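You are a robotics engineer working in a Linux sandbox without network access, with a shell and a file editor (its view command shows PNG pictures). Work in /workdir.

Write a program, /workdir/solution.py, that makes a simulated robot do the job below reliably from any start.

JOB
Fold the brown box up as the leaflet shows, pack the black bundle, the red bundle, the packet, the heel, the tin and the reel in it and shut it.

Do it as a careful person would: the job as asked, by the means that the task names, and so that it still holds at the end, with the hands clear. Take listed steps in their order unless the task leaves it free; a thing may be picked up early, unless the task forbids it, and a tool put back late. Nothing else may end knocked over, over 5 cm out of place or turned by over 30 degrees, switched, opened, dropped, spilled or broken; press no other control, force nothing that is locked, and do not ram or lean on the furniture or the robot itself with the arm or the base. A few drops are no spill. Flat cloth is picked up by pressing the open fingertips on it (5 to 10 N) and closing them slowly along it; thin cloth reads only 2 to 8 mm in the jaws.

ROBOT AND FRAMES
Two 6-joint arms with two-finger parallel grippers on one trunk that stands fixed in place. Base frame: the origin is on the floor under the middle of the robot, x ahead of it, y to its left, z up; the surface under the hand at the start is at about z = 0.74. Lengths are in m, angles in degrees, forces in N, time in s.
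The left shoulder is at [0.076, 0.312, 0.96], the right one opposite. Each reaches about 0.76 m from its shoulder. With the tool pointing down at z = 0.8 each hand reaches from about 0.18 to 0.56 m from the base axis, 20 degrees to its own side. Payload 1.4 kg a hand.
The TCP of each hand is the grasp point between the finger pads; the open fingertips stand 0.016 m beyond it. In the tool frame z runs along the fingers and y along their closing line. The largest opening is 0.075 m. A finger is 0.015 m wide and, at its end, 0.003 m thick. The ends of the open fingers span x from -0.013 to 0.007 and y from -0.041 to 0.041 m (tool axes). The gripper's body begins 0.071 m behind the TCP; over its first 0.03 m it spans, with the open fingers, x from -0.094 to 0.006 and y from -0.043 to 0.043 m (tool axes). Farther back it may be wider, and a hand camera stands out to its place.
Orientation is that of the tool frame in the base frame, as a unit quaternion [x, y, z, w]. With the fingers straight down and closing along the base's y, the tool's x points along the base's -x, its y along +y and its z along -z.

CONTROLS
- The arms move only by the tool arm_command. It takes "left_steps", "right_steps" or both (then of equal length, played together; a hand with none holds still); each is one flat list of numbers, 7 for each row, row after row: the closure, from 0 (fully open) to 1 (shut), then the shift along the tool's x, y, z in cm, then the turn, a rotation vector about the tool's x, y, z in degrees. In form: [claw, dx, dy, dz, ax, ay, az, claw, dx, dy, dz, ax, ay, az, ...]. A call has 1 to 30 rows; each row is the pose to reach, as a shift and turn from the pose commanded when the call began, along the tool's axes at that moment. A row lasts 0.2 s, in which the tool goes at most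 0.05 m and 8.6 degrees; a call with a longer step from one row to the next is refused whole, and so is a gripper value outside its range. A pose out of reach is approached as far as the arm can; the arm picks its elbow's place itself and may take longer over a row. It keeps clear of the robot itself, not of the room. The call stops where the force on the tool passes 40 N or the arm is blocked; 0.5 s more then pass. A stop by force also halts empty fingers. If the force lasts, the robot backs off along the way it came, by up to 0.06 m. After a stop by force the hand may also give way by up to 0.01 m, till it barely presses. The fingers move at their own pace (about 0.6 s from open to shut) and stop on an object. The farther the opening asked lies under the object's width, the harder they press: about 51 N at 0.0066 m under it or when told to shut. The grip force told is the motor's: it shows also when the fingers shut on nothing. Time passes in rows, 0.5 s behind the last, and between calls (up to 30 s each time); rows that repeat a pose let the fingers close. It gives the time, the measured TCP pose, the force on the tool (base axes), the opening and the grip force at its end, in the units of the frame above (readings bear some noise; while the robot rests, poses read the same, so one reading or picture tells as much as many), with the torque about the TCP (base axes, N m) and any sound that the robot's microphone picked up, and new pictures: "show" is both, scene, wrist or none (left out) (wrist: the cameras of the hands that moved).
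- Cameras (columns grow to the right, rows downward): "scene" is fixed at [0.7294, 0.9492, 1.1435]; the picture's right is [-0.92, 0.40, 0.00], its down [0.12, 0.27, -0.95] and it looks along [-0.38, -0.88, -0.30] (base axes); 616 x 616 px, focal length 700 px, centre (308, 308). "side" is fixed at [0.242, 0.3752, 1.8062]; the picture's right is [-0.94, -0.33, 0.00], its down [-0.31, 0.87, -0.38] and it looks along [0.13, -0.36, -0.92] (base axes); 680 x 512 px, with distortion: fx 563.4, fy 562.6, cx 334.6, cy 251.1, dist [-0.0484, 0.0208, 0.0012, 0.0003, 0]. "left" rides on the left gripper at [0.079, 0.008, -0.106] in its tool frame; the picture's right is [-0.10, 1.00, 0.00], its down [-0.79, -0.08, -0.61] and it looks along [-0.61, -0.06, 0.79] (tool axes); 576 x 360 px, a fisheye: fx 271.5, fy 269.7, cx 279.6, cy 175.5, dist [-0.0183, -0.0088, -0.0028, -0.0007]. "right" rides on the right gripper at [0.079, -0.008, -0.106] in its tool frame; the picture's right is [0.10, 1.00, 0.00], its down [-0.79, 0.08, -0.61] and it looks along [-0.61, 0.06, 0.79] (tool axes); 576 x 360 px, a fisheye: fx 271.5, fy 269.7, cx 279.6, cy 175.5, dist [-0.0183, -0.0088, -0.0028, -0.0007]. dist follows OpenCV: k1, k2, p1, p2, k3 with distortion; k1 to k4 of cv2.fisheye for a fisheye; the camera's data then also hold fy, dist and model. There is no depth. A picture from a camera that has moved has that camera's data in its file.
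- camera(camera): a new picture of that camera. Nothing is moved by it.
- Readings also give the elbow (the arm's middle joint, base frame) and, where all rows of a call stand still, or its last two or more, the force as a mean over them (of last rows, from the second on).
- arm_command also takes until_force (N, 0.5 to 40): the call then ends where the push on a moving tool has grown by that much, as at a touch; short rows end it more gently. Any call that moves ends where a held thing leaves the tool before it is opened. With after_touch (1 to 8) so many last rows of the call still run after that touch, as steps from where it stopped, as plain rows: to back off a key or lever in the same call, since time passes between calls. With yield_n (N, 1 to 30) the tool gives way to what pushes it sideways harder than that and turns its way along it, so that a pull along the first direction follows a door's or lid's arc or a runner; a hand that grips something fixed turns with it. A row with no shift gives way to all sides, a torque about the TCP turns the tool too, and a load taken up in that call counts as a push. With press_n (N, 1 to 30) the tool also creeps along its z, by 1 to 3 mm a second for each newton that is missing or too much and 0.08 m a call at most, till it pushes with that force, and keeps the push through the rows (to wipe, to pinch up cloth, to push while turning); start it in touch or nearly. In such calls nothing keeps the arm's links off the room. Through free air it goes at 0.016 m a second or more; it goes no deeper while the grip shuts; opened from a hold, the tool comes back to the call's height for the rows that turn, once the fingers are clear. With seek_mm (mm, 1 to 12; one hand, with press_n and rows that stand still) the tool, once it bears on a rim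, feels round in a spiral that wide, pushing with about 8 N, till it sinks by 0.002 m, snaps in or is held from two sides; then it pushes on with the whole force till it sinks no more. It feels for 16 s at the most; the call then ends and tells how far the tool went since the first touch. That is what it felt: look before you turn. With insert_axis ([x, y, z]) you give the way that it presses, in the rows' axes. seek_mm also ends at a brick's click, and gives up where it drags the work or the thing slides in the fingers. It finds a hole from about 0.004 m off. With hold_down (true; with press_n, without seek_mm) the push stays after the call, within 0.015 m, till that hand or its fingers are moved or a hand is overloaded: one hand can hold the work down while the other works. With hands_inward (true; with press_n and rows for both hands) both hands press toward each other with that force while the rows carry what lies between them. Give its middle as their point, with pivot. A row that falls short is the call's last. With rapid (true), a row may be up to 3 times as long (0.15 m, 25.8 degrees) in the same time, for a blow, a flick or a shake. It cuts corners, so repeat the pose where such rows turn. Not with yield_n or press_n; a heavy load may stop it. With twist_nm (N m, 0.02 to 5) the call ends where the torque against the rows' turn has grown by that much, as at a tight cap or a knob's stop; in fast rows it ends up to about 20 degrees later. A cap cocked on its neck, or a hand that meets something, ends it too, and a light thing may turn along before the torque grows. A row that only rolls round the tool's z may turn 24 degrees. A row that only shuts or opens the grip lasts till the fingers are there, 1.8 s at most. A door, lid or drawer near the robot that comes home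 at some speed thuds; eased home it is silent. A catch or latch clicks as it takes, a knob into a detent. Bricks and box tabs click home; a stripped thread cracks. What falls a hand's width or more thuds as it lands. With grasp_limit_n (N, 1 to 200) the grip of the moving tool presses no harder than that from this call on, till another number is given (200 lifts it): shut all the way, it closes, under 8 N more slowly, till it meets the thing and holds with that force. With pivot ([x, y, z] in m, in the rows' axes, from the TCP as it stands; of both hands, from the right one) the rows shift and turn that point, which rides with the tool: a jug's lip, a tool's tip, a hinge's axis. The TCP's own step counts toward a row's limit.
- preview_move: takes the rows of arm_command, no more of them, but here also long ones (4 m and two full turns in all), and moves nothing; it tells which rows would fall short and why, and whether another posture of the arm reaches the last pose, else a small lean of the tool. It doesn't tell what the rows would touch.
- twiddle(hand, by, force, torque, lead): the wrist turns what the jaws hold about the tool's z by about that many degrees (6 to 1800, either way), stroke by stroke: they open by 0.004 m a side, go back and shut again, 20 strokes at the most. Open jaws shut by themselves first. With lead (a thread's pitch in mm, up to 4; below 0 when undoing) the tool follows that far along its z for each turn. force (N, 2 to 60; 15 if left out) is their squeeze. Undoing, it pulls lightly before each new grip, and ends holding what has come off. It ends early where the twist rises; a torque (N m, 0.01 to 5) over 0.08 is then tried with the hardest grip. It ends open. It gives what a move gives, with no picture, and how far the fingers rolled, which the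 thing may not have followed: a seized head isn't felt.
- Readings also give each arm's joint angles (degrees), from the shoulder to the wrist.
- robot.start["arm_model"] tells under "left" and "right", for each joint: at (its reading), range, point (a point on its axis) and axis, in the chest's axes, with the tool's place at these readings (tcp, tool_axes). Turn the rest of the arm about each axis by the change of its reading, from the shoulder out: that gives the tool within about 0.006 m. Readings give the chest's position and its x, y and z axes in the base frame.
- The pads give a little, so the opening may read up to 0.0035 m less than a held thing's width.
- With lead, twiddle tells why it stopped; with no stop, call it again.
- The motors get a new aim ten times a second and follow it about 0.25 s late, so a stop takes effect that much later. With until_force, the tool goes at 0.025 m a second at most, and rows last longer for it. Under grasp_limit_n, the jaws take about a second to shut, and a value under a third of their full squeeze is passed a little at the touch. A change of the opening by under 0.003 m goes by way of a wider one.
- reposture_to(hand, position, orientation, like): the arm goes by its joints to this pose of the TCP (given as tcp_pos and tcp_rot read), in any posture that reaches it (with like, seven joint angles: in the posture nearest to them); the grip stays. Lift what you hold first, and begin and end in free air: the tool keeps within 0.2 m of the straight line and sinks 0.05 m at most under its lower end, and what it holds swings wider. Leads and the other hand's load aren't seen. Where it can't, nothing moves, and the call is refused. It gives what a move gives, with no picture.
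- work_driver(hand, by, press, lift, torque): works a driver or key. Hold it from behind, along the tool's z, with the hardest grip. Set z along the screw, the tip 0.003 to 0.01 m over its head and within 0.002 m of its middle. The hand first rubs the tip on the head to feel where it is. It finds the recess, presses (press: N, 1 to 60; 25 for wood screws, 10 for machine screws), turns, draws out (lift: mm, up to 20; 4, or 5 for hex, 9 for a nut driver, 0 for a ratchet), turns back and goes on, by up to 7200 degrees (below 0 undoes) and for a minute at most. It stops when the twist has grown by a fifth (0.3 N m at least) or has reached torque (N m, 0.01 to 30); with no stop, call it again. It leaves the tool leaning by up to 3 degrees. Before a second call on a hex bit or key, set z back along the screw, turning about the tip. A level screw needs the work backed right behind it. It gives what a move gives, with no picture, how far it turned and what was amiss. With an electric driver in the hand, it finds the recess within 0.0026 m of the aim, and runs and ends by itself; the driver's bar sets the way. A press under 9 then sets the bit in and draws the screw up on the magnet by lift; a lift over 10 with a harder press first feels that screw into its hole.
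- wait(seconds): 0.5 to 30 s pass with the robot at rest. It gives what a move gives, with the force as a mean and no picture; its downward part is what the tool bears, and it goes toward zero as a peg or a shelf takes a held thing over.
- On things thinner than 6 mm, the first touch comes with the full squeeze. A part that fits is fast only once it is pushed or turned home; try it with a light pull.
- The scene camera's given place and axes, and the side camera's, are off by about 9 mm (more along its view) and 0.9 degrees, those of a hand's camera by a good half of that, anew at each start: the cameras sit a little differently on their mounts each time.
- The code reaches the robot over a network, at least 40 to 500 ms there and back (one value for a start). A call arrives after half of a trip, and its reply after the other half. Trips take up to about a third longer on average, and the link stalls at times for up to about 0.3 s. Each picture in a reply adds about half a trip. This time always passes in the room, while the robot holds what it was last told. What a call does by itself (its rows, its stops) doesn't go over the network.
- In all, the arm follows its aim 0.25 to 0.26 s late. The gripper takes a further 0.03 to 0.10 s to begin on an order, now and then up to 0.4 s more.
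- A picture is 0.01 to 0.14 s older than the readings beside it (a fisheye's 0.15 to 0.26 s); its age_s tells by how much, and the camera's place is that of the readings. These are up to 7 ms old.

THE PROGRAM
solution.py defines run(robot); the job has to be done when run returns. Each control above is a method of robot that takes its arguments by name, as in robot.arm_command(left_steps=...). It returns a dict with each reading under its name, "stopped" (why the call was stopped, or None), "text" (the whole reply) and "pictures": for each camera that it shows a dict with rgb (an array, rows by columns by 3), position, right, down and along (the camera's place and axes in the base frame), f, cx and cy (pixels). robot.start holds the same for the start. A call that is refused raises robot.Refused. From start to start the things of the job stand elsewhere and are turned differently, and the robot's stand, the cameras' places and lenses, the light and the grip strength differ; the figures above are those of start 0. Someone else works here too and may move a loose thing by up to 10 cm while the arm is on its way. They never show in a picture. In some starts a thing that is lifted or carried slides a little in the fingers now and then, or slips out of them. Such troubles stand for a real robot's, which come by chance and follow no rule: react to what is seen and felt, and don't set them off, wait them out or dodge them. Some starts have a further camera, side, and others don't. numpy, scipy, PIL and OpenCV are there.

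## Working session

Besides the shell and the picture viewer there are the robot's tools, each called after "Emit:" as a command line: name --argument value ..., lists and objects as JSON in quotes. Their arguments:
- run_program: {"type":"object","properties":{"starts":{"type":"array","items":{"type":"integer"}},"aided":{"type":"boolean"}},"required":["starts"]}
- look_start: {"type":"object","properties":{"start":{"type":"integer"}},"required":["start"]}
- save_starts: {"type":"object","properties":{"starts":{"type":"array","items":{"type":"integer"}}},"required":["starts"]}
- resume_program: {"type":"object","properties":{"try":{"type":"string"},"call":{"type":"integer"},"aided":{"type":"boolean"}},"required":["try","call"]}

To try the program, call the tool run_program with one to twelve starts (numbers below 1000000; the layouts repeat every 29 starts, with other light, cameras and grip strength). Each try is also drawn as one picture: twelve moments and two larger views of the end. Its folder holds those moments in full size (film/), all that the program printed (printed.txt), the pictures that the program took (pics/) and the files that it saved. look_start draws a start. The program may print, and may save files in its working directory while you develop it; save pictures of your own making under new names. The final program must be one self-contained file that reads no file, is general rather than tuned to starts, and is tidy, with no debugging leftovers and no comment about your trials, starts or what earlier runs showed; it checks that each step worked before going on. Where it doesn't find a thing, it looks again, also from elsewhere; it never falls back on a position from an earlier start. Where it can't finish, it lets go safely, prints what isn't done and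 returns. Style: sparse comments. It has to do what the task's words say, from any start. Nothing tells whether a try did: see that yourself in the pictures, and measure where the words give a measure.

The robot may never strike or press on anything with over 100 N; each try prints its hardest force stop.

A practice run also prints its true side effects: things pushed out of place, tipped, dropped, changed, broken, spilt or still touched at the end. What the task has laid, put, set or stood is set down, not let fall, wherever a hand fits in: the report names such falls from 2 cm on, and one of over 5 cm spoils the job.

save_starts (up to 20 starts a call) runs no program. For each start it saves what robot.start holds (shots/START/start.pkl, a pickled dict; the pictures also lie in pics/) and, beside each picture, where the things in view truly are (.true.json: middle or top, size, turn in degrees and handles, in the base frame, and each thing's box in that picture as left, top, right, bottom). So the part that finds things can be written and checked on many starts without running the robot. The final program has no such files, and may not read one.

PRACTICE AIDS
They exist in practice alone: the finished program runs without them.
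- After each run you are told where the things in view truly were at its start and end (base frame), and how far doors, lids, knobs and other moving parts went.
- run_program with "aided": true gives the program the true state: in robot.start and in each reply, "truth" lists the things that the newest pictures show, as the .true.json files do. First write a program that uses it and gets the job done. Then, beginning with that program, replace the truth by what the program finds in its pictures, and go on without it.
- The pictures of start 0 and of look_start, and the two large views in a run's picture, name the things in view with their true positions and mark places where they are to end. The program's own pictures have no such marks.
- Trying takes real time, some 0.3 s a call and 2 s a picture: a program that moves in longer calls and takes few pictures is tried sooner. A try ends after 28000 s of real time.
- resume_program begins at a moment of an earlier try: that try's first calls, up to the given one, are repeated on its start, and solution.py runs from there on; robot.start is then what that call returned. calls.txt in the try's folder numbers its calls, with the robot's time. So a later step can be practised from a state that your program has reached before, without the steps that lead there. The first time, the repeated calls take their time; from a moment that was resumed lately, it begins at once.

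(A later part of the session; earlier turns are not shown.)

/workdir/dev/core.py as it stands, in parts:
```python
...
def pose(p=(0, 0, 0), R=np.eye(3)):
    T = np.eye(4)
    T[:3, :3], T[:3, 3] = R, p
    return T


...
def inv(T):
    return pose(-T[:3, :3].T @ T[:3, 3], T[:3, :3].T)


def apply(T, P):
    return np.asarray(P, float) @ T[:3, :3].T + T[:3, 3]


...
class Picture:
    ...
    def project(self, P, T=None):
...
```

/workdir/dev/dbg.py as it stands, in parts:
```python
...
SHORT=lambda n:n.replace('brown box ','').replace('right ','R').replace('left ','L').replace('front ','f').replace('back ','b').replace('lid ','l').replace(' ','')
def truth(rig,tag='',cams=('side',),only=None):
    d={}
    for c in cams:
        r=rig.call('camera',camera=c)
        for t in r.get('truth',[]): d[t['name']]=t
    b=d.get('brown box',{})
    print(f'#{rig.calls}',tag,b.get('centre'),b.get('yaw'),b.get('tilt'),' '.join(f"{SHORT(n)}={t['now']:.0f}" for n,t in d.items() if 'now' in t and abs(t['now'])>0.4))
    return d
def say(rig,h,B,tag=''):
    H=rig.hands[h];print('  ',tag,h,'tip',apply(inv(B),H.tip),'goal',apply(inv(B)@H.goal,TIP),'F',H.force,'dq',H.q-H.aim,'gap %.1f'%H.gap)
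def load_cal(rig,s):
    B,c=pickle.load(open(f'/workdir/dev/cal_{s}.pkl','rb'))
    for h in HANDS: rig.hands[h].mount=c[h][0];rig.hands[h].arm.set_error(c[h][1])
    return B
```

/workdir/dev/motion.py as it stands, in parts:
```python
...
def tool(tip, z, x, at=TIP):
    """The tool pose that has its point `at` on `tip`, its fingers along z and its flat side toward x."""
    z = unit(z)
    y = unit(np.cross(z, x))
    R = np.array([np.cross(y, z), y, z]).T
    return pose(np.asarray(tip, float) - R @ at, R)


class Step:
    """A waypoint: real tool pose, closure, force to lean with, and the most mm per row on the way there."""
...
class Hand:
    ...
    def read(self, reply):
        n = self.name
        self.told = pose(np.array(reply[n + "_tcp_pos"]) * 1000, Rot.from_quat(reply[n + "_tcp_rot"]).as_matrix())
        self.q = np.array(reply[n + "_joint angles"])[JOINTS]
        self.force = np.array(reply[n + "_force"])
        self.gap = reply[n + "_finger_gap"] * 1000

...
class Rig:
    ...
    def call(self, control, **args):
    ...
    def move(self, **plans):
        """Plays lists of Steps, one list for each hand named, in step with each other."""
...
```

View /workdir/runs/012_start10/m.png

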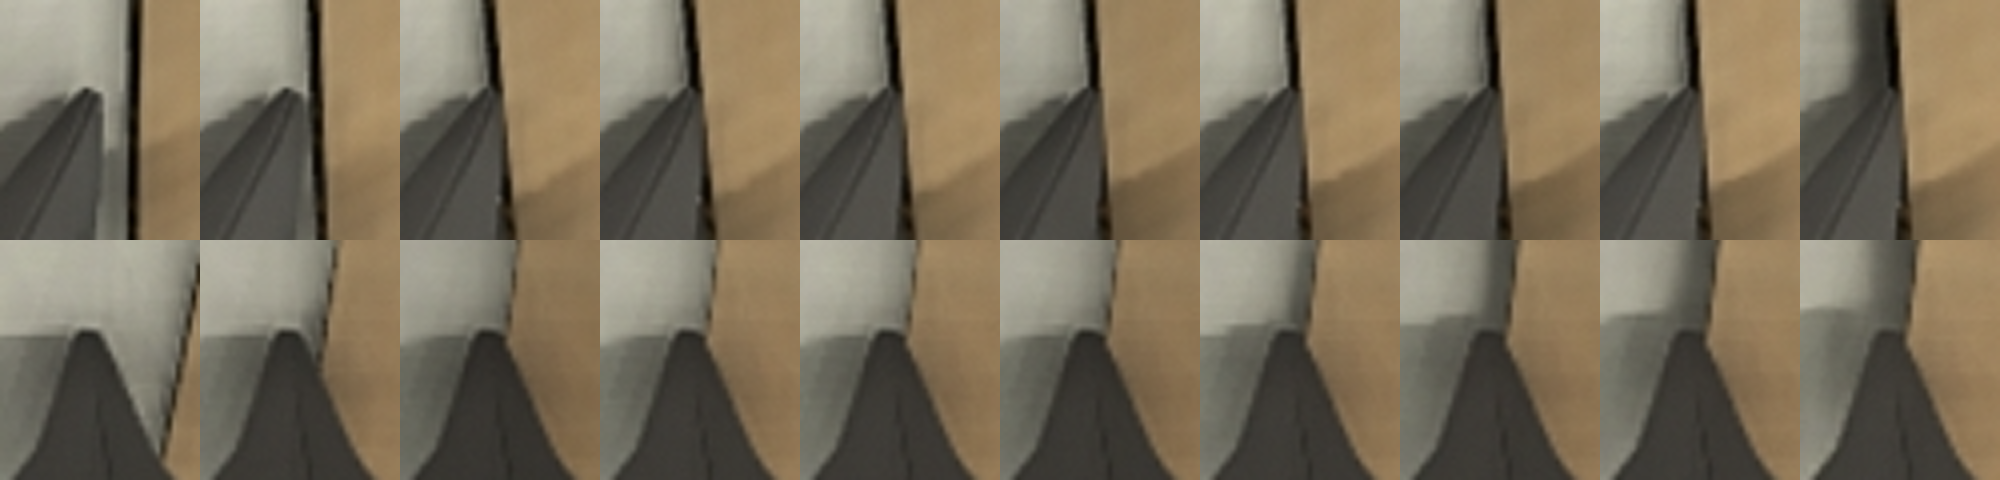

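```bash
cd /workdir; ls; ls dev; wc -l dev/*.py
```

```text
dev
pics
runs
shots
solution.py
start0
cal_10.pkl
cal_18.pkl
calib.py
cam.py
core.py
dbg.py
e1.py
e2.py
fit0.py
geo.py
kin.py
lib0.py
mkcal.py
mont.py
motion.py
   26 dev/calib.py
   31 dev/cam.py
  236 dev/core.py
   18 dev/dbg.py
   19 dev/e1.py
   26 dev/e2.py
   43 dev/fit0.py
   18 dev/geo.py
   35 dev/kin.py
   55 dev/lib0.py
   16 dev/mkcal.py
   12 dev/mont.py
  137 dev/motion.py
  672 total
```

```bash
cd /workdir; cat dev/core.py dev/motion.py
```

```text
import numpy as np
import cv2
from scipy.spatial.transform import Rotation as Rot
from scipy.optimize import least_squares

X, Y, Z = np.eye(3)
DOWN = np.diag([-1.0, 1.0, -1.0])
HANDS = ("left", "right")
JOINTS = [0, 1, 3, 4, 5, 6]
TIP = np.array([1.0, 0.0, 16.0])                        # shut fingertips in the tool frame


# ---- geometry (lengths in mm, angles in degrees)

def unit(v):
    v = np.asarray(v, float)
    return v / np.linalg.norm(v, axis=-1, keepdims=True)


def rot(axis, deg):
    return cv2.Rodrigues(unit(axis) * np.radians(deg))[0]


def rotvec(R):
    return np.degrees(Rot.from_matrix(R).as_rotvec())


def pose(p=(0, 0, 0), R=np.eye(3)):
    T = np.eye(4)
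    T[:3, :3], T[:3, 3] = R, p
    return T


def nudge(x):
    return pose(x[:3], cv2.Rodrigues(np.radians(x[3:6]))[0])


def inv(T):
    return pose(-T[:3, :3].T @ T[:3, 3], T[:3, :3].T)


def apply(T, P):
    return np.asarray(P, float) @ T[:3, :3].T + T[:3, 3]


def blend(A, B, t):
    turn = rotvec(A[:3, :3].T @ B[:3, :3])
    return pose(A[:3, 3] * (1 - t) + B[:3, 3] * t, A[:3, :3] @ cv2.Rodrigues(np.radians(turn * t))[0])


def apart(A, B):
    return np.linalg.norm(A[:3, 3] - B[:3, 3]), np.linalg.norm(rotvec(A[:3, :3].T @ B[:3, :3]))


def wrap(a):
    return (a + 180) % 360 - 180


# ---- cameras

class Picture:
    def __init__(self, data):
        self.rgb = data["rgb"]
        self.f = np.array([data["f"], data.get("fy", data["f"])])
        self.c = np.array([data["cx"], data["cy"]])
        self.k = np.zeros(5) if data.get("dist") is None else np.asarray(data["dist"], float)
        self.fisheye = data.get("model") == "fisheye"
        axes = np.array([data["right"], data["down"], data["along"]]).T
        self.T = pose(np.asarray(data["position"]) * 1000, Rot.from_matrix(axes).as_matrix())

    def project(self, P, T=None):
        v = apply(inv(self.T if T is None else T), P)
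        xy, z, k = v[..., :2], v[..., 2:], self.k
        if self.fisheye:
            r = np.linalg.norm(xy, axis=-1, keepdims=True) + 1e-9
            t = np.minimum(np.arctan2(r, z), 1.45)
            s = t * t
            return xy / r * t * (1 + s * (k[0] + s * (k[1] + s * (k[2] + s * k[3])))) * self.f + self.c
        return self.distort(np.clip(xy / np.maximum(z, 1.0), -1.5, 1.5)) * self.f + self.c

    def distort(self, xy):
        k, x, y = self.k, xy[..., 0], xy[..., 1]
        s = x * x + y * y
        g = 1 + s * (k[0] + s * (k[1] + s * k[4]))
        return np.stack([x * g + 2 * k[2] * x * y + k[3] * (s + 2 * x * x),
                         y * g + 2 * k[3] * x * y + k[2] * (s + 2 * y * y)], -1)

    def rays(self, px, T=None):
        seen, k = (np.asarray(px, float) - self.c) / self.f, self.k
        if self.fisheye:
            d = np.linalg.norm(seen, axis=-1, keepdims=True) + 1e-9
            t = d
            for _ in range(8):
                s = np.minimum(t, 1.45) ** 2
                t = d / (1 + s * (k[0] + s * (k[1] + s * (k[2] + s * k[3]))))
            v = np.concatenate([seen / d * np.sin(t), np.cos(t)], -1)
        else:
            xy = seen
            for _ in range(8):
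                xy = xy + seen - self.distort(xy)
            v = unit(np.concatenate([xy, np.ones_like(xy[..., :1])], -1))
        return v @ (self.T if T is None else T)[:3, :3].T

    def inside(self, px, rim=4):
        h, w = self.rgb.shape[:2]
        ok = (px[..., 0] > rim) & (px[..., 0] < w - 1 - rim) & (px[..., 1] > rim) & (px[..., 1] < h - 1 - rim)
        if self.fisheye:
            ok &= np.linalg.norm((px - self.c) / self.f, axis=-1) < 1.0
        return ok


def sample(image, px):
    px = px.astype(np.float32)
    return cv2.remap(image, px[..., 0], px[..., 1], cv2.INTER_LINEAR, borderMode=cv2.BORDER_REPLICATE)


def peak(score):
    """Sub-sample place and height of the maximum of each row."""
    rows = np.arange(len(score))
    k = np.clip(score.argmax(1), 1, score.shape[1] - 2)
    a, b, c = score[rows, k - 1], score[rows, k], score[rows, k + 1]
    return k + np.clip(0.5 * (a - c) / np.minimum(a - 2 * b + c, -1e-6), -1, 1), b


def robust_step(residual, x, sigma, scale):
    """One Gauss-Newton step on Cauchy-weighted residuals with a zero-mean prior on x."""
    r = residual(x)
    J = np.array([(residual(x + e * 1e-3) - r) / 1e-3 for e in np.eye(len(x))]).T
    w = 1 / (scale ** 2 + r ** 2)
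    H = J.T @ (J * w[:, None]) + np.diag(1 / sigma ** 2)
    return x - np.linalg.solve(H, J.T @ (w * r) + x / sigma ** 2), H


FINGER_OUTER = [(7, 40.6, 12), (7, 42.8, 0), (7, 44.9, -12), (7, 48.0, -20), (7, 60.6, -50)]
FINGER_INNER = [(5.5, 37.5, 14), (-3.1, 37.5, 14.1), (-8, 37.5, 9.5), (-17.4, 37.5, -1.6), (-30.5, 37.5, -22.5)]


def fit_mount(pictures, mount):
    """Where the hand camera sits on the tool, from the outline of the open fingers."""
    P, D, side = [], [], []
    for line, out in ((FINGER_OUTER, 1), (FINGER_INNER, -1)):
        for a, b in zip(np.array(line[:-1], float), np.array(line[1:], float)):
            for t in np.arange(0, 1, 1.5 / np.linalg.norm(b - a)):
                for s in (1, -1):
                    P.append((a + t * (b - a)) * [1, s, 1]), D.append(unit(b - a) * [1, s, 1]), side.append(s * out)
    P, D, side = np.array(P), np.array(D), np.array(side)
    pic = pictures[0]
    grey = np.mean([p.rgb.max(-1) for p in pictures], 0).astype(np.float32)
    tips = np.log(cv2.GaussianBlur(grey, (0, 0), 0.6) + 20)
    x, sigma = np.zeros(6), np.array([5, 5, 5, 0.4, 0.4, 0.4])
    for reach in (30, 16, 8, 4, 3):
        px = pic.project(P, mount @ nudge(x))
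        along = unit(pic.project(P + 0.1 * D, mount @ nudge(x)) - px)
        normal = np.c_[along[:, 1], -along[:, 0]] * side[:, None]
        steps = np.arange(-reach - 1, reach + 1.1, 0.5)
        line = sample(tips if reach > 4 else grey, px[:, None] + normal[:, None] * steps[:, None])
        k, _ = peak(line[:, 4:] - line[:, :-4])
        found = px + normal * (k / 2 - reach)[:, None]
        for _ in range(5):
            x, _ = robust_step(lambda v: ((pic.project(P, mount @ nudge(v)) - found) * normal).sum(1), x, sigma,
                               max(0.7, reach / 5))
    miss = ((pic.project(P, mount @ nudge(x)) - found) * normal).sum(1)
    return mount @ nudge(x), np.median(np.abs(miss))


# ---- arms

class Arm:
    """Kinematics of one arm, and a fitted model of how the real tool differs from its readings."""
    SIGMA = np.r_[[2.5] * 6, [3.0] * 3, [0.7] * 3, [2.0] * 3, [0.6] * 6, [0.25] * 6]
    PLAY = np.array([-0.15, 0.0, 0.1, -0.4, -0.55, -0.85])

    def __init__(self, model, chest):
        self.at = np.array(model["at"])[JOINTS]
        self.low, self.high = np.array(model["range"])[JOINTS].T
        self.low[2] = 18
        self.points = (np.array(model["point"])[JOINTS] + chest) * 1000
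        self.axes = unit(np.array(model["axis"])[JOINTS])
        self.home = pose((np.array(model["tcp"]) + chest) * 1000,
                         Rot.from_matrix(np.array(model["tool_axes"]).T).as_matrix())
        self.K = np.array([np.cross(np.eye(3), a) for a in self.axes])
        self.set_error(np.zeros(len(self.SIGMA)))

    def set_error(self, e):
        self.error = e
        foot = pose(self.points[0])
        self.foot = foot @ nudge(e[6:12]) @ inv(foot)
        self.end = pose(e[12:15])

    def chain(self, q):
        a = np.radians(q - self.at)[:, None, None]
        turns = np.eye(3) + np.sin(a) * self.K + (1 - np.cos(a)) * (self.K @ self.K)
        R, p, points, axes = np.eye(3), np.zeros(3), np.empty((6, 3)), np.empty((6, 3))
        for i in range(6):
            points[i], axes[i] = R @ self.points[i] + p, R @ self.axes[i]
            R = R @ turns[i]
            p = points[i] - R @ self.points[i]
        return pose(p, R) @ self.home, points, axes

    def fk(self, q):
        return self.chain(q)[0]

    def jacobian(self, q):
        T, points, axes = self.chain(q)
        return T, np.vstack([np.cross(axes, T[:3, 3] - points).T, axes.T])

    def ik(self, T, q=None):
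        """Joint angles for a pose, and how many degrees they keep from the joints' ends."""
        if q is None:
            d = T[:3, 3] - self.points[0]
            q = np.array([np.degrees(np.arctan2(d[1], d[0])) * self.axes[0][2], 40, 80, 40, 90, 0])
        for _ in range(25):
            M, J = self.jacobian(q)
            miss = np.r_[T[:3, 3] - M[:3, 3], cv2.Rodrigues(T[:3, :3] @ M[:3, :3].T)[0].ravel() * 200]
            if np.abs(miss).max() < 0.02:
                q = np.r_[q[:5], wrap(q[5])]
                return q, min((q - self.low).min(), (self.high - q).min())
            J[3:] *= 200
            step = np.degrees(np.linalg.solve(J.T @ J + 10 * np.eye(6), J.T @ miss))
            q = q + step * min(1, 25 / np.abs(step).max())
            q[2] = max(q[2], 2)
        return q, -99.0

    def slip(self, q, way):
        e = self.error
        return e[:6] + e[15:21] * (q - [40, 40, 80, 50, 90, 0]) / 50 + (self.PLAY + e[21:27]) * way

    def real(self, q, way):
        return self.foot @ self.fk(q + self.slip(q, way)) @ self.end

    def solve(self, T, q=None, way=0.0):
        """Motor angles that bring the real tool to T."""
        joints, room = self.ik(inv(self.foot) @ T @ inv(self.end), q)
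        q = joints - self.slip(joints, way)
        q = joints - self.slip(q, way)
        return q, room if room == -99 else min((q - self.low).min(), (self.high - q).min())


STICK = np.array([0.15, 1.2, 0.8, 0.82, 0.85, 0.9])       # joint friction as an angle, degrees
SAG = np.array([0.0, 0.3, 0.2, 0.0, 0.0, 0.0])
GAIN = np.array([80, 80, 80, 10, 10, 10]) * np.pi / 180   # joint stiffness, N m per degree


class Failed(Exception):
    pass


def tool(tip, z, x, at=TIP):
    """The tool pose that has its point `at` on `tip`, its fingers along z and its flat side toward x."""
    z = unit(z)
    y = unit(np.cross(z, x))
    R = np.array([np.cross(y, z), y, z]).T
    return pose(np.asarray(tip, float) - R @ at, R)


class Step:
    """A waypoint: real tool pose, closure, force to lean with, and the most mm per row on the way there."""

    def __init__(self, T=None, claw=None, push=(0, 0, 0), pace=30.0, rows=1):
        self.T, self.claw, self.push, self.pace, self.rows = T, claw, np.asarray(push, float), pace, rows


class Hand:
    def __init__(self, name, start):
        self.name = name
        self.arm = Arm(start["arm_model"][name], np.array(start["chest position"]))
        self.read(start)
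        self.sent = self.told
        self.way = np.zeros(6)
        self.lead = np.zeros(6)
        self.at = self.q
        self.push = np.zeros(3)
        self.aim = self.q
        self.claw = float(np.clip(1 - self.gap / 75, 0, 1))
        self.mount = inv(self.told) @ Picture(start["pictures"][name]).T

    def read(self, reply):
        n = self.name
        self.told = pose(np.array(reply[n + "_tcp_pos"]) * 1000, Rot.from_quat(reply[n + "_tcp_rot"]).as_matrix())
        self.q = np.array(reply[n + "_joint angles"])[JOINTS]
        self.force = np.array(reply[n + "_force"])
        self.gap = reply[n + "_finger_gap"] * 1000

    @property
    def T(self):
        return self.arm.real(self.q, self.way)

    @property
    def goal(self):
        return self.arm.real(self.aim, self.way)

    @property
    def tip(self):
        return apply(self.T, TIP)

    def rows(self, step):
        """Commands for one waypoint, led by the joints' friction and by the force asked."""
        A, push = self.goal, self.push
        B = A if step.T is None else step.T
        claw = self.claw if step.claw is None else step.claw
        far, turn = apart(A, B)
        count = max(step.rows, int(np.ceil(max(far / step.pace, turn / min(7.0, step.pace)))))
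        out = []
        for t in np.arange(1, count + 1) / count:
            q, room = self.arm.solve(blend(A, B, t), self.aim, self.way)
            if room < 0:
                raise Failed(f"the {self.name} arm cannot reach {B[:3, 3].round()}")
            way = np.clip(self.way + (q - self.aim) / 0.7, -1, 1)
            q = q - (self.arm.slip(q, way) - self.arm.slip(q, self.way))
            self.aim, self.way = q, way
            self.push = push + t * (step.push - push)
            flex = self.arm.jacobian(q)[1][:3].T @ self.push / 1000 / GAIN
            moving = np.abs(q - self.at) > 0.15
            self.lead = np.where(moving, np.sign(q - self.at), self.lead)
            self.at = np.where(moving, q, self.at)
            command = q + STICK * self.lead + flex - SAG
            out.append((self.arm.fk(np.clip(command, self.arm.low - [0, 0, 4, 0, 0, 0] + 0.5, self.arm.high - 0.5)), claw))
        self.claw = claw
        return out


class Rig:
    def __init__(self, robot):
        self.robot = robot
        self.hands = {n: Hand(n, robot.start) for n in HANDS}
        self.reply = robot.start
        self.calls = 0

    def call(self, control, **args):
        reply = getattr(self.robot, control)(**args)
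        self.calls += 1
        if "left_tcp_pos" in reply:
            self.reply = reply
            for hand in self.hands.values():
                hand.read(reply)
        return reply

    def picture(self, camera):
        return Picture(self.call("camera", camera=camera)["pictures"][camera])

    def move(self, **plans):
        """Plays lists of Steps, one list for each hand named, in step with each other."""
        tracks = {n: [] for n in plans}
        for n in plans:
            self.hands[n].at = self.hands[n].q
        for i in range(max(len(p) for p in plans.values())):
            for n, plan in plans.items():
                if i < len(plan):
                    tracks[n] += self.hands[n].rows(plan[i])
            longest = max(len(t) for t in tracks.values())
            for t in tracks.values():
                t += t[-1:] * (longest - len(t))
        last, rows = {n: self.hands[n].sent for n in plans}, []
        for i in range(longest):
            gaps = [apart(last[n], tracks[n][i][0]) for n in plans]
            parts = max(1, int(np.ceil(max(max(far / 48, turn / 8.3) for far, turn in gaps))))
            rows += [{n: (blend(last[n], tracks[n][i][0], (k + 1) / parts), tracks[n][i][1]) for n in plans}
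                     for k in range(parts)]
            last = {n: tracks[n][i][0] for n in plans}
        for i in range(0, len(rows), 30):
            self.send(rows[i:i + 30])

    def send(self, rows):
        args = {}
        for n in rows[0]:
            back = inv(self.hands[n].sent)
            args[n + "_steps"] = [float(v) for row in rows for D in [back @ row[n][0]]
                                  for v in (row[n][1], *D[:3, 3] / 10, *rotvec(D[:3, :3]))]
            self.hands[n].sent = rows[-1][n][0]
        reply = self.call("arm_command", **args)
        if reply["stopped"] or "out of reach" in reply["text"]:
            raise Failed("the arm stopped: " + str(reply["stopped"]) + reply["text"])
```

```bash
cd /workdir; cat dev/calib.py dev/dbg.py dev/e1.py; cat dev/fit0.py; cat dev/mont.py
```

```text
def calibrate(hands, seen, box):
    """Fits the arms' errors and the blank's place to camera poses measured against the blank."""
    n = len(Arm.SIGMA)
    names = list(hands)

    def place(x):
        return box @ pose([x[-3], x[-2], 0], rot(Z, x[-1]))

    def residual(x):
        for i, name in enumerate(names):
            hands[name].arm.set_error(x[i * n:(i + 1) * n])
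        B, out = place(x), []
        for name, q, way, camera in seen:
            hand = hands[name]
            D = inv(B @ camera @ inv(hand.mount)) @ hand.arm.real(q, way)
            out.append(np.r_[apply(D, TIP) - TIP, np.degrees(cv2.Rodrigues(D[:3, :3])[0].ravel()) * 3] / 1.3)
        return np.concatenate(out)

    x = np.zeros(n * len(names) + 3)
    sigma = np.r_[np.tile(Arm.SIGMA, len(names)), 30, 30, 5]
    for scale in (10, 3, 1.5, 1.5):
        x, _ = robust_step(residual, x, sigma, scale)
    miss = residual(x).reshape(-1, 6) * 1.3
    return place(x), miss

import pickle
np.set_printoptions(precision=1,suppress=True,linewidth=170)
SHORT=lambda n:n.replace('brown box ','').replace('right ','R').replace('left ','L').replace('front ','f').replace('back ','b').replace('lid ','l').replace(' ','')
def truth(rig,tag='',cams=('side',),only=None):
    d={}
    for c in cams:
        r=rig.call('camera',camera=c)
        for t in r.get('truth',[]): d[t['name']]=t
    b=d.get('brown box',{})
    print(f'#{rig.calls}',tag,b.get('centre'),b.get('yaw'),b.get('tilt'),' '.join(f"{SHORT(n)}={t['now']:.0f}" for n,t in d.items() if 'now' in t and abs(t['now'])>0.4))
    return d
def say(rig,h,B,tag=''):
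    H=rig.hands[h];print('  ',tag,h,'tip',apply(inv(B),H.tip),'goal',apply(inv(B)@H.goal,TIP),'F',H.force,'dq',H.q-H.aim,'gap %.1f'%H.gap)
def load_cal(rig,s):
    B,c=pickle.load(open(f'/workdir/dev/cal_{s}.pkl','rb'))
    for h in HANDS: rig.hands[h].mount=c[h][0];rig.hands[h].arm.set_error(c[h][1])
    return B
def run(robot):
    rig=Rig(robot);B=load_cal(rig,10);L,R=rig.hands['left'],rig.hands['right']
    hold=lambda z:B@tool([0,149,z],[0.3,-0.2,-1],[-1,1,0])
    rig.move(left=[Step(hold(80),1),Step(hold(15),pace=15),Step(hold(-3),pace=5)])
    rig.move(left=[Step(pose([0,0,-2])@L.T,push=[0,0,-20],rows=3)]);say(rig,'left',B)
    T=[]
    for claw,t,deep in ((0,50,16),(1,0,16)):
        s,c=np.sin(np.radians(t)),np.cos(np.radians(t))
        at=np.array([1,-37.5 if claw==0 else 3,16])
        side=lambda y,z:B@tool([0,y,z],[0,s,-c],[-1,0,0],at)
        rig.move(right=[Step(side(-166,40),claw),Step(side(-166,15),pace=15)])
        for y,z in [(-166,-4),(-156,-4),(-156+deep,-4)]+[(-156+deep,z) for z in (-2,0,2,4,6,8,12)]:
            rig.move(right=[Step(side(y,z),pace=2)])
            r=rig.call('camera',camera='right');d={t['name']:t for t in r['truth']};im=r['pictures']['right']['rgb']
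            u=Picture(r['pictures']['right']).project(at,R.mount).astype(int)
            T.append(cv2.resize(im[u[1]-30:u[1]+30,u[0]-25:u[0]+25],None,fx=4,fy=4,interpolation=cv2.INTER_CUBIC))
            print(y,z,apply(inv(B)@R.T,at),R.force,d['brown box right side']['centre'],d['brown box right side']['now'])
        rig.move(right=[Step(side(-180,20),pace=8),Step(side(-180,60))])
    cv2.imwrite('m.png',np.vstack([np.hstack(T[:10]),np.hstack(T[10:])])[...,::-1])
HALF=[(-181.4,0),(-181.4,43),(-184.3,45),(-184.3,75),(-181.4,77),(-181.4,100.4),(-134.8,103),(-128.2,103),(-128.2,106),(-134.7,109),(-134.7,144),(-114,153.7),(-76,153.7),(-76,155.7),(76,155.7),(76,153.8),(112,153.8),(131.9,144),(131.9,109),(133.5,102),(142,117),(158,131.4),(181,143.5),(257,143.5),(268.6,102),(277,102),(277,97.8),(318.7,85.3),(318.7,0)]
def outline_pts(half,step=5):
    P=np.array(half+[(x,-y) for x,y in half[-2:0:-1]],float);pts=[];nr=[];ids=[]
    for i in range(len(P)):
        a,b=P[i],P[(i+1)%len(P)];L=np.linalg.norm(b-a)
        if L<11: continue
        t=(b-a)/L;n=np.array([-t[1],t[0]])
        for s in np.linspace(3,L-3,max(2,int(L/step))):
            pts.append(a+t*s);nr.append(n);ids.append(i if i<len(half)-1 else 2*len(half)-3-i)
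    return np.array(pts)/1000,np.array(nr),np.array(ids)
def cam_T(c): return pose(c['position'],Rot.from_matrix(np.array([c['right'],c['down'],c['along']]).T).as_matrix())
def with_T(c,T): return dict(c,position=T[:3,3],right=T[:3,0],down=T[:3,1],along=T[:3,2])
def se3(x): return pose(x[:3],cv2.Rodrigues(np.asarray(x[3:6],float))[0])
def sample(im,uv):
    uv=uv.astype(np.float32);return cv2.remap(im,uv[...,0],uv[...,1],cv2.INTER_LINEAR)
def fit_flat(c,B,T0,half=HALF,draw=False):
    im=c['rgb'].astype(np.float32);br=(im[...,0]-im[...,2]);lum=im.mean(-1)
    br=cv2.GaussianBlur(br,(0,0),0.7)
    p,n,ids=outline_pts(half);T=T0.copy()
    N=np.c_[n,0*n[:,0]]@B[:3,:3].T;P0=np.c_[p,0*p[:,0]]@B[:3,:3].T+B[:3,3]
    for rad in (30,22,14,8,5,4,4):
        cc=with_T(c,T)
        P=P0+np.outer(np.where(((T[:3,3]-P0)*N).sum(1)>0,0.0003,0.003),Z)
        uv=project(cc,P);tg=project(cc,P+np.cross(Z,N)*0.001)-uv;tg/=np.linalg.norm(tg,axis=1)[:,None]
        nn=np.c_[-tg[:,1],tg[:,0]];nn*=np.sign(((project(cc,P+N*0.001)-uv)*nn).sum(1))[:,None]
        s=np.arange(-rad-4,rad+4.1,0.5);Q=uv[:,None]+nn[:,None]*s[None,:,None]
        b=sample(br,Q);l=sample(lum,Q)
        g=b[:,:-4]-b[:,4:];g=g[:,6:-6];k=g.argmax(1);i=np.arange(len(k));k=np.clip(k,1,g.shape[1]-2)
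        d=s[8:-8][k]+0.25*(g[i,k-1]-g[i,k+1])/np.minimum(g[i,k-1]-2*g[i,k]+g[i,k+1],-1e-3)
        kk=k+8;li,lo=l[i,kk-7],l[i,kk+7]
        ok=(g[i,k]>12)&(lo>0.9*li)&(b[i,kk-7]>0.2*li)&(np.abs(d)<rad)&(uv[:,0]>5)&(uv[:,0]<im.shape[1]-5)&(uv[:,1]>5)&(uv[:,1]<im.shape[0]-5)
        tgt=uv+nn*d[:,None]
        for it in range(4):
            f=lambda x:((project(with_T(c,T@se3(x)),P[ok])-tgt[ok])*nn[ok]).sum(1)
            r=f(np.zeros(6));J=np.array([(f(e*1e-5)-r)/1e-5 for e in np.eye(6)]).T
            w=1/(1+(r/max(0.6,rad/4))**2);H=J.T@(J*w[:,None])+np.diag([1e3]*3+[50]*3)
            T=T@se3(-np.linalg.solve(H,J.T@(w*r)))
    sc=np.abs(((project(with_T(c,T),P+N*0.001)-project(with_T(c,T),P))*nn).sum(1))
    if draw:
        o=cv2.resize(c['rgb'],None,fx=2,fy=2)
        for q,g in zip(project(with_T(c,T),P),ok): cv2.circle(o,tuple(int(v) for v in q*2+.5),1,(0,255,0) if g else (255,0,0),-1)
        return o
    return T,dict(n=int((np.abs(r)<1).sum()),rms=np.median(np.abs(r)),cov=np.linalg.inv(H),ids=ids[ok],res=-r/sc[ok],p=p[ok],nr=n[ok])
import sys,cv2,numpy as np,glob
# usage: mont.py run cols scale crop(x0,y0,x1,y1|-) names...
run=glob.glob(f'/workdir/runs/{sys.argv[1]}*')[0];cols=int(sys.argv[2]);sc=float(sys.argv[3]);crop=sys.argv[4];T=[]
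for n in sys.argv[5:]:
    for f in sorted(glob.glob(f'{run}/pics/{n}.png') or glob.glob(f'{run}/{n}.png')):
        im=cv2.imread(f)
        if crop!='-': x0,y0,x1,y1=map(int,crop.split(','));im=im[y0:y1,x0:x1]
        im=cv2.resize(im,None,fx=sc,fy=sc,interpolation=cv2.INTER_CUBIC if sc>1 else cv2.INTER_AREA)
        cv2.putText(im,f.split('/')[-1][:-4],(3,14),0,0.5,(0,255,255));T.append(im)
h=max(t.shape[0] for t in T);w=max(t.shape[1] for t in T);M=np.zeros((h*((len(T)+cols-1)//cols),w*min(cols,len(T)),3),np.uint8)
for i,t in enumerate(T): M[i//cols*h:i//cols*h+t.shape[0],i%cols*w:i%cols*w+t.shape[1]]=t
cv2.imwrite('/tmp/a.png',M)
```

View /workdir/start0/pics/000_side.png

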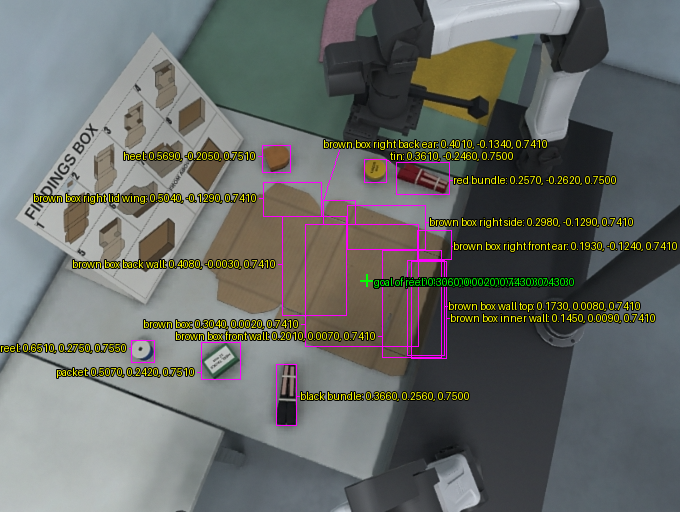

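View /workdir/start0/pics/000_scene.png

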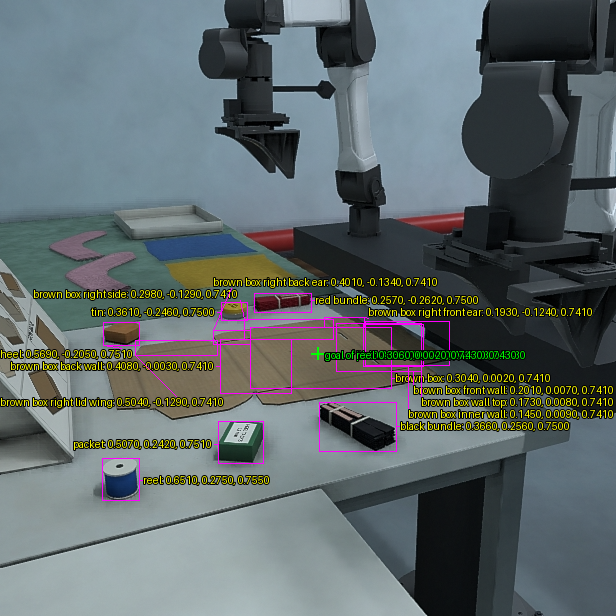

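```bash
cd /workdir; ls runs; ls shots/10 shots/10/pics; python3 -c "
import json
for t in json.load(open('shots/10/pics/000_side.true.json')) if False else []: print(t)
"; cat shots/10/pics/*side.true.json | head -c 5000
```

```text
003_start10
004_start0
005_start10
005_start18
006_start10
007_start10
008_start10
009_start10
010_start10
011_start10
012_start10
shots/10:
pics
start.pkl

shots/10/pics:
000_left.json
000_left.png
000_left.true.json
000_right.json
000_right.png
000_right.true.json
000_scene.json
000_scene.png
000_scene.true.json
000_side.json
000_side.png
000_side.true.json
{"time_s": 0.0, "things": [{"name": "brown box", "centre": [0.392, 0.04, 0.741], "size": [0.213, 0.158, 0.003], "yaw": -90.0, "tilt": 0, "foot_top_z": [0.74, 0.743], "box": [314, 238, 393, 301]}, {"name": "black bundle", "centre": [0.257, 0.29, 0.75], "size": [0.036, 0.107, 0.02], "yaw": 21.0, "tilt": 0, "foot_top_z": [0.74, 0.76], "box": [264, 317, 299, 344]}, {"name": "brown box inside", "top": [0.393, 0.04, 0.743], "size": [0.186, 0.121], "yaw": -90.0}, {"name": "red bundle", "centre": [0.434, -0.251, 0.75], "size": [0.036, 0.107, 0.02], "yaw": -116.0, "tilt": 0, "foot_top_z": [0.74, 0.76], "box": [433, 218, 449, 253]}, {"name": "packet", "centre": [0.478, 0.25, 0.751], "size": [0.058, 0.04, 0.022], "yaw": 163.0, "tilt": 0, "foot_top_z": [0.74, 0.762], "box": [274, 245, 289, 266]}, {"name": "heel", "centre": [0.68, -0.226, 0.751], "size": [0.05, 0.052, 0.022], "yaw": 73.0, "tilt": 0, "foot_top_z": [0.74, 0.762], "box": [404, 157, 420, 175]}, {"name": "tin", "centre": [0.585, -0.205, 0.75], "size": [0.048, 0.048, 0.02], "yaw": -2.0, "tilt": 0, "foot_top_z": [0.74, 0.76], "box": [406, 186, 421, 202]}, {"name": "reel", "centre": [0.565, 0.24, 0.755], "size": [0.035, 0.035, 0.03], "yaw":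 147.0, "tilt": 0, "foot_top_z": [0.74, 0.77], "box": [273, 222, 285, 235]}, {"name": "yellow duster", "centre": [0.373, -0.577, 0.74], "corners": [[0.245, -0.446, 0.741], [0.24, -0.695, 0.741], [0.493, -0.702, 0.741], [0.497, -0.453, 0.741]], "top_z": 0.742, "box": [493, 190, 588, 280]}, {"name": "pink sock", "centre": [0.64, -0.682, 0.743], "corners": [[0.545, -0.839, 0.745], [0.603, -0.845, 0.745], [0.679, -0.491, 0.743], [0.606, -0.509, 0.746]], "top_z": 0.75, "box": [487, 129, 598, 171]}, {"name": "brown box left front ear", "centre": [0.287, 0.172, 0.741], "handles": [[0.265, 0.162, 0.741]], "moves": "turns", "axis": [0.01, 1.0, 0.0], "pivot": [0.317, 0.172, 0.741], "now": -0.0, "shut_open": [90.0, 0.0], "box": [310, 300, 328, 322]}, {"name": "brown box left side", "centre": [0.392, 0.171, 0.741], "moves": "turns", "axis": [1.0, -0.01, 0.0], "pivot": [0.392, 0.146, 0.741], "now": 0.0, "shut_open": [90.0, 0.0], "box": [300, 252, 324, 303]}]}
```

```bash
cd /workdir
cat > mk.sh <<'E'
#!/bin/bash
cd /workdir; cat dev/core.py dev/motion.py dev/calib.py dev/dbg.py "$@" > solution.py; python3 -c "import ast;ast.parse(open('/workdir/solution.py').read())"
E
chmod +x mk.sh
cat >> dev/dbg.py <<'E'
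def angles(r):
    d={t['name']:t for t in r.get('truth',[])};b=d.get('brown box',{})
    return f"{b.get('centre')} {b.get('yaw')} {b.get('tilt')} "+' '.join(f"{SHORT(n)}={t['now']:.1f}" for n,t in d.items() if 'now' in t and abs(t['now'])>0.25)
E
cat > dev/e1.py <<'E'
def run(robot):
    rig=Rig(robot);B=load_cal(rig,10);L,R=rig.hands['left'],rig.hands['right']
    hold=lambda z:B@tool([20,-20,z],[0.1,-0.45,-1],[0,1,0])
    rig.move(left=[Step(hold(80),1),Step(hold(15),pace=15),Step(hold(-3),pace=5)])
    rig.move(left=[Step(pose([0,0,-2])@L.T,push=[0,0,-28],rows=3)]);say(rig,'left',B)
    T=[]
    # front ear end edge, then side edge
    for name,p0,n,t,F in (('ear',[-134.7,-128,0],X,20,6),('side',[-20,-155.7,0],Y,25,12)):
        s,c=np.sin(np.radians(t)),np.cos(np.radians(t));p0=np.array(p0,float)
        zt=n*s-Z*c
        xt=-Y if name=='ear' else -X
        R0=tool([0,0,0],zt,xt)[:3,:3]
        at=np.array([1,-37.5*np.sign(R0[:,1]@n),16])
        side=lambda d,z:B@tool(p0+n*d+Z*z,zt,xt,at)
        try:
            rig.move(right=[Step(side(-10,60),0),Step(side(-10,15),pace=15),Step(side(-10,-4),pace=4),Step(side(4,-4),pace=2)])
        except Failed as e:
            print(e);continue
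        now=apply(inv(B)@R.T,at)-p0;d0=now@n;print('contact',now,R.force)
        f=B[:3,:3]@n*F
        for z in (-4,-2,0,2,4,6,8,12,16):
            rig.move(right=[Step(side(d0+1+max(0,z-4)**2/110,z),pace=1,push=f,rows=3)])
            print(' no pic',angles(rig.reply))
            r=rig.call('camera',camera='right');im=r['pictures']['right']['rgb']
            u=Picture(r['pictures']['right']).project(at,R.mount).astype(int)
            T.append(cv2.resize(im[u[1]-30:u[1]+30,u[0]-25:u[0]+25],None,fx=4,fy=4,interpolation=cv2.INTER_CUBIC))
            print(z,apply(inv(B)@R.T,at)-p0,R.force,angles(r))
        rig.move(right=[Step(side(-20,20),pace=8),Step(side(-20,60))])
        truth(rig,'after',('right',))
    cv2.imwrite('m.png',np.vstack([np.hstack(T[i:i+9]) for i in range(0,len(T),9)])[...,::-1])
E
./mk.sh dev/e1.py
```

```text
(no output)
```

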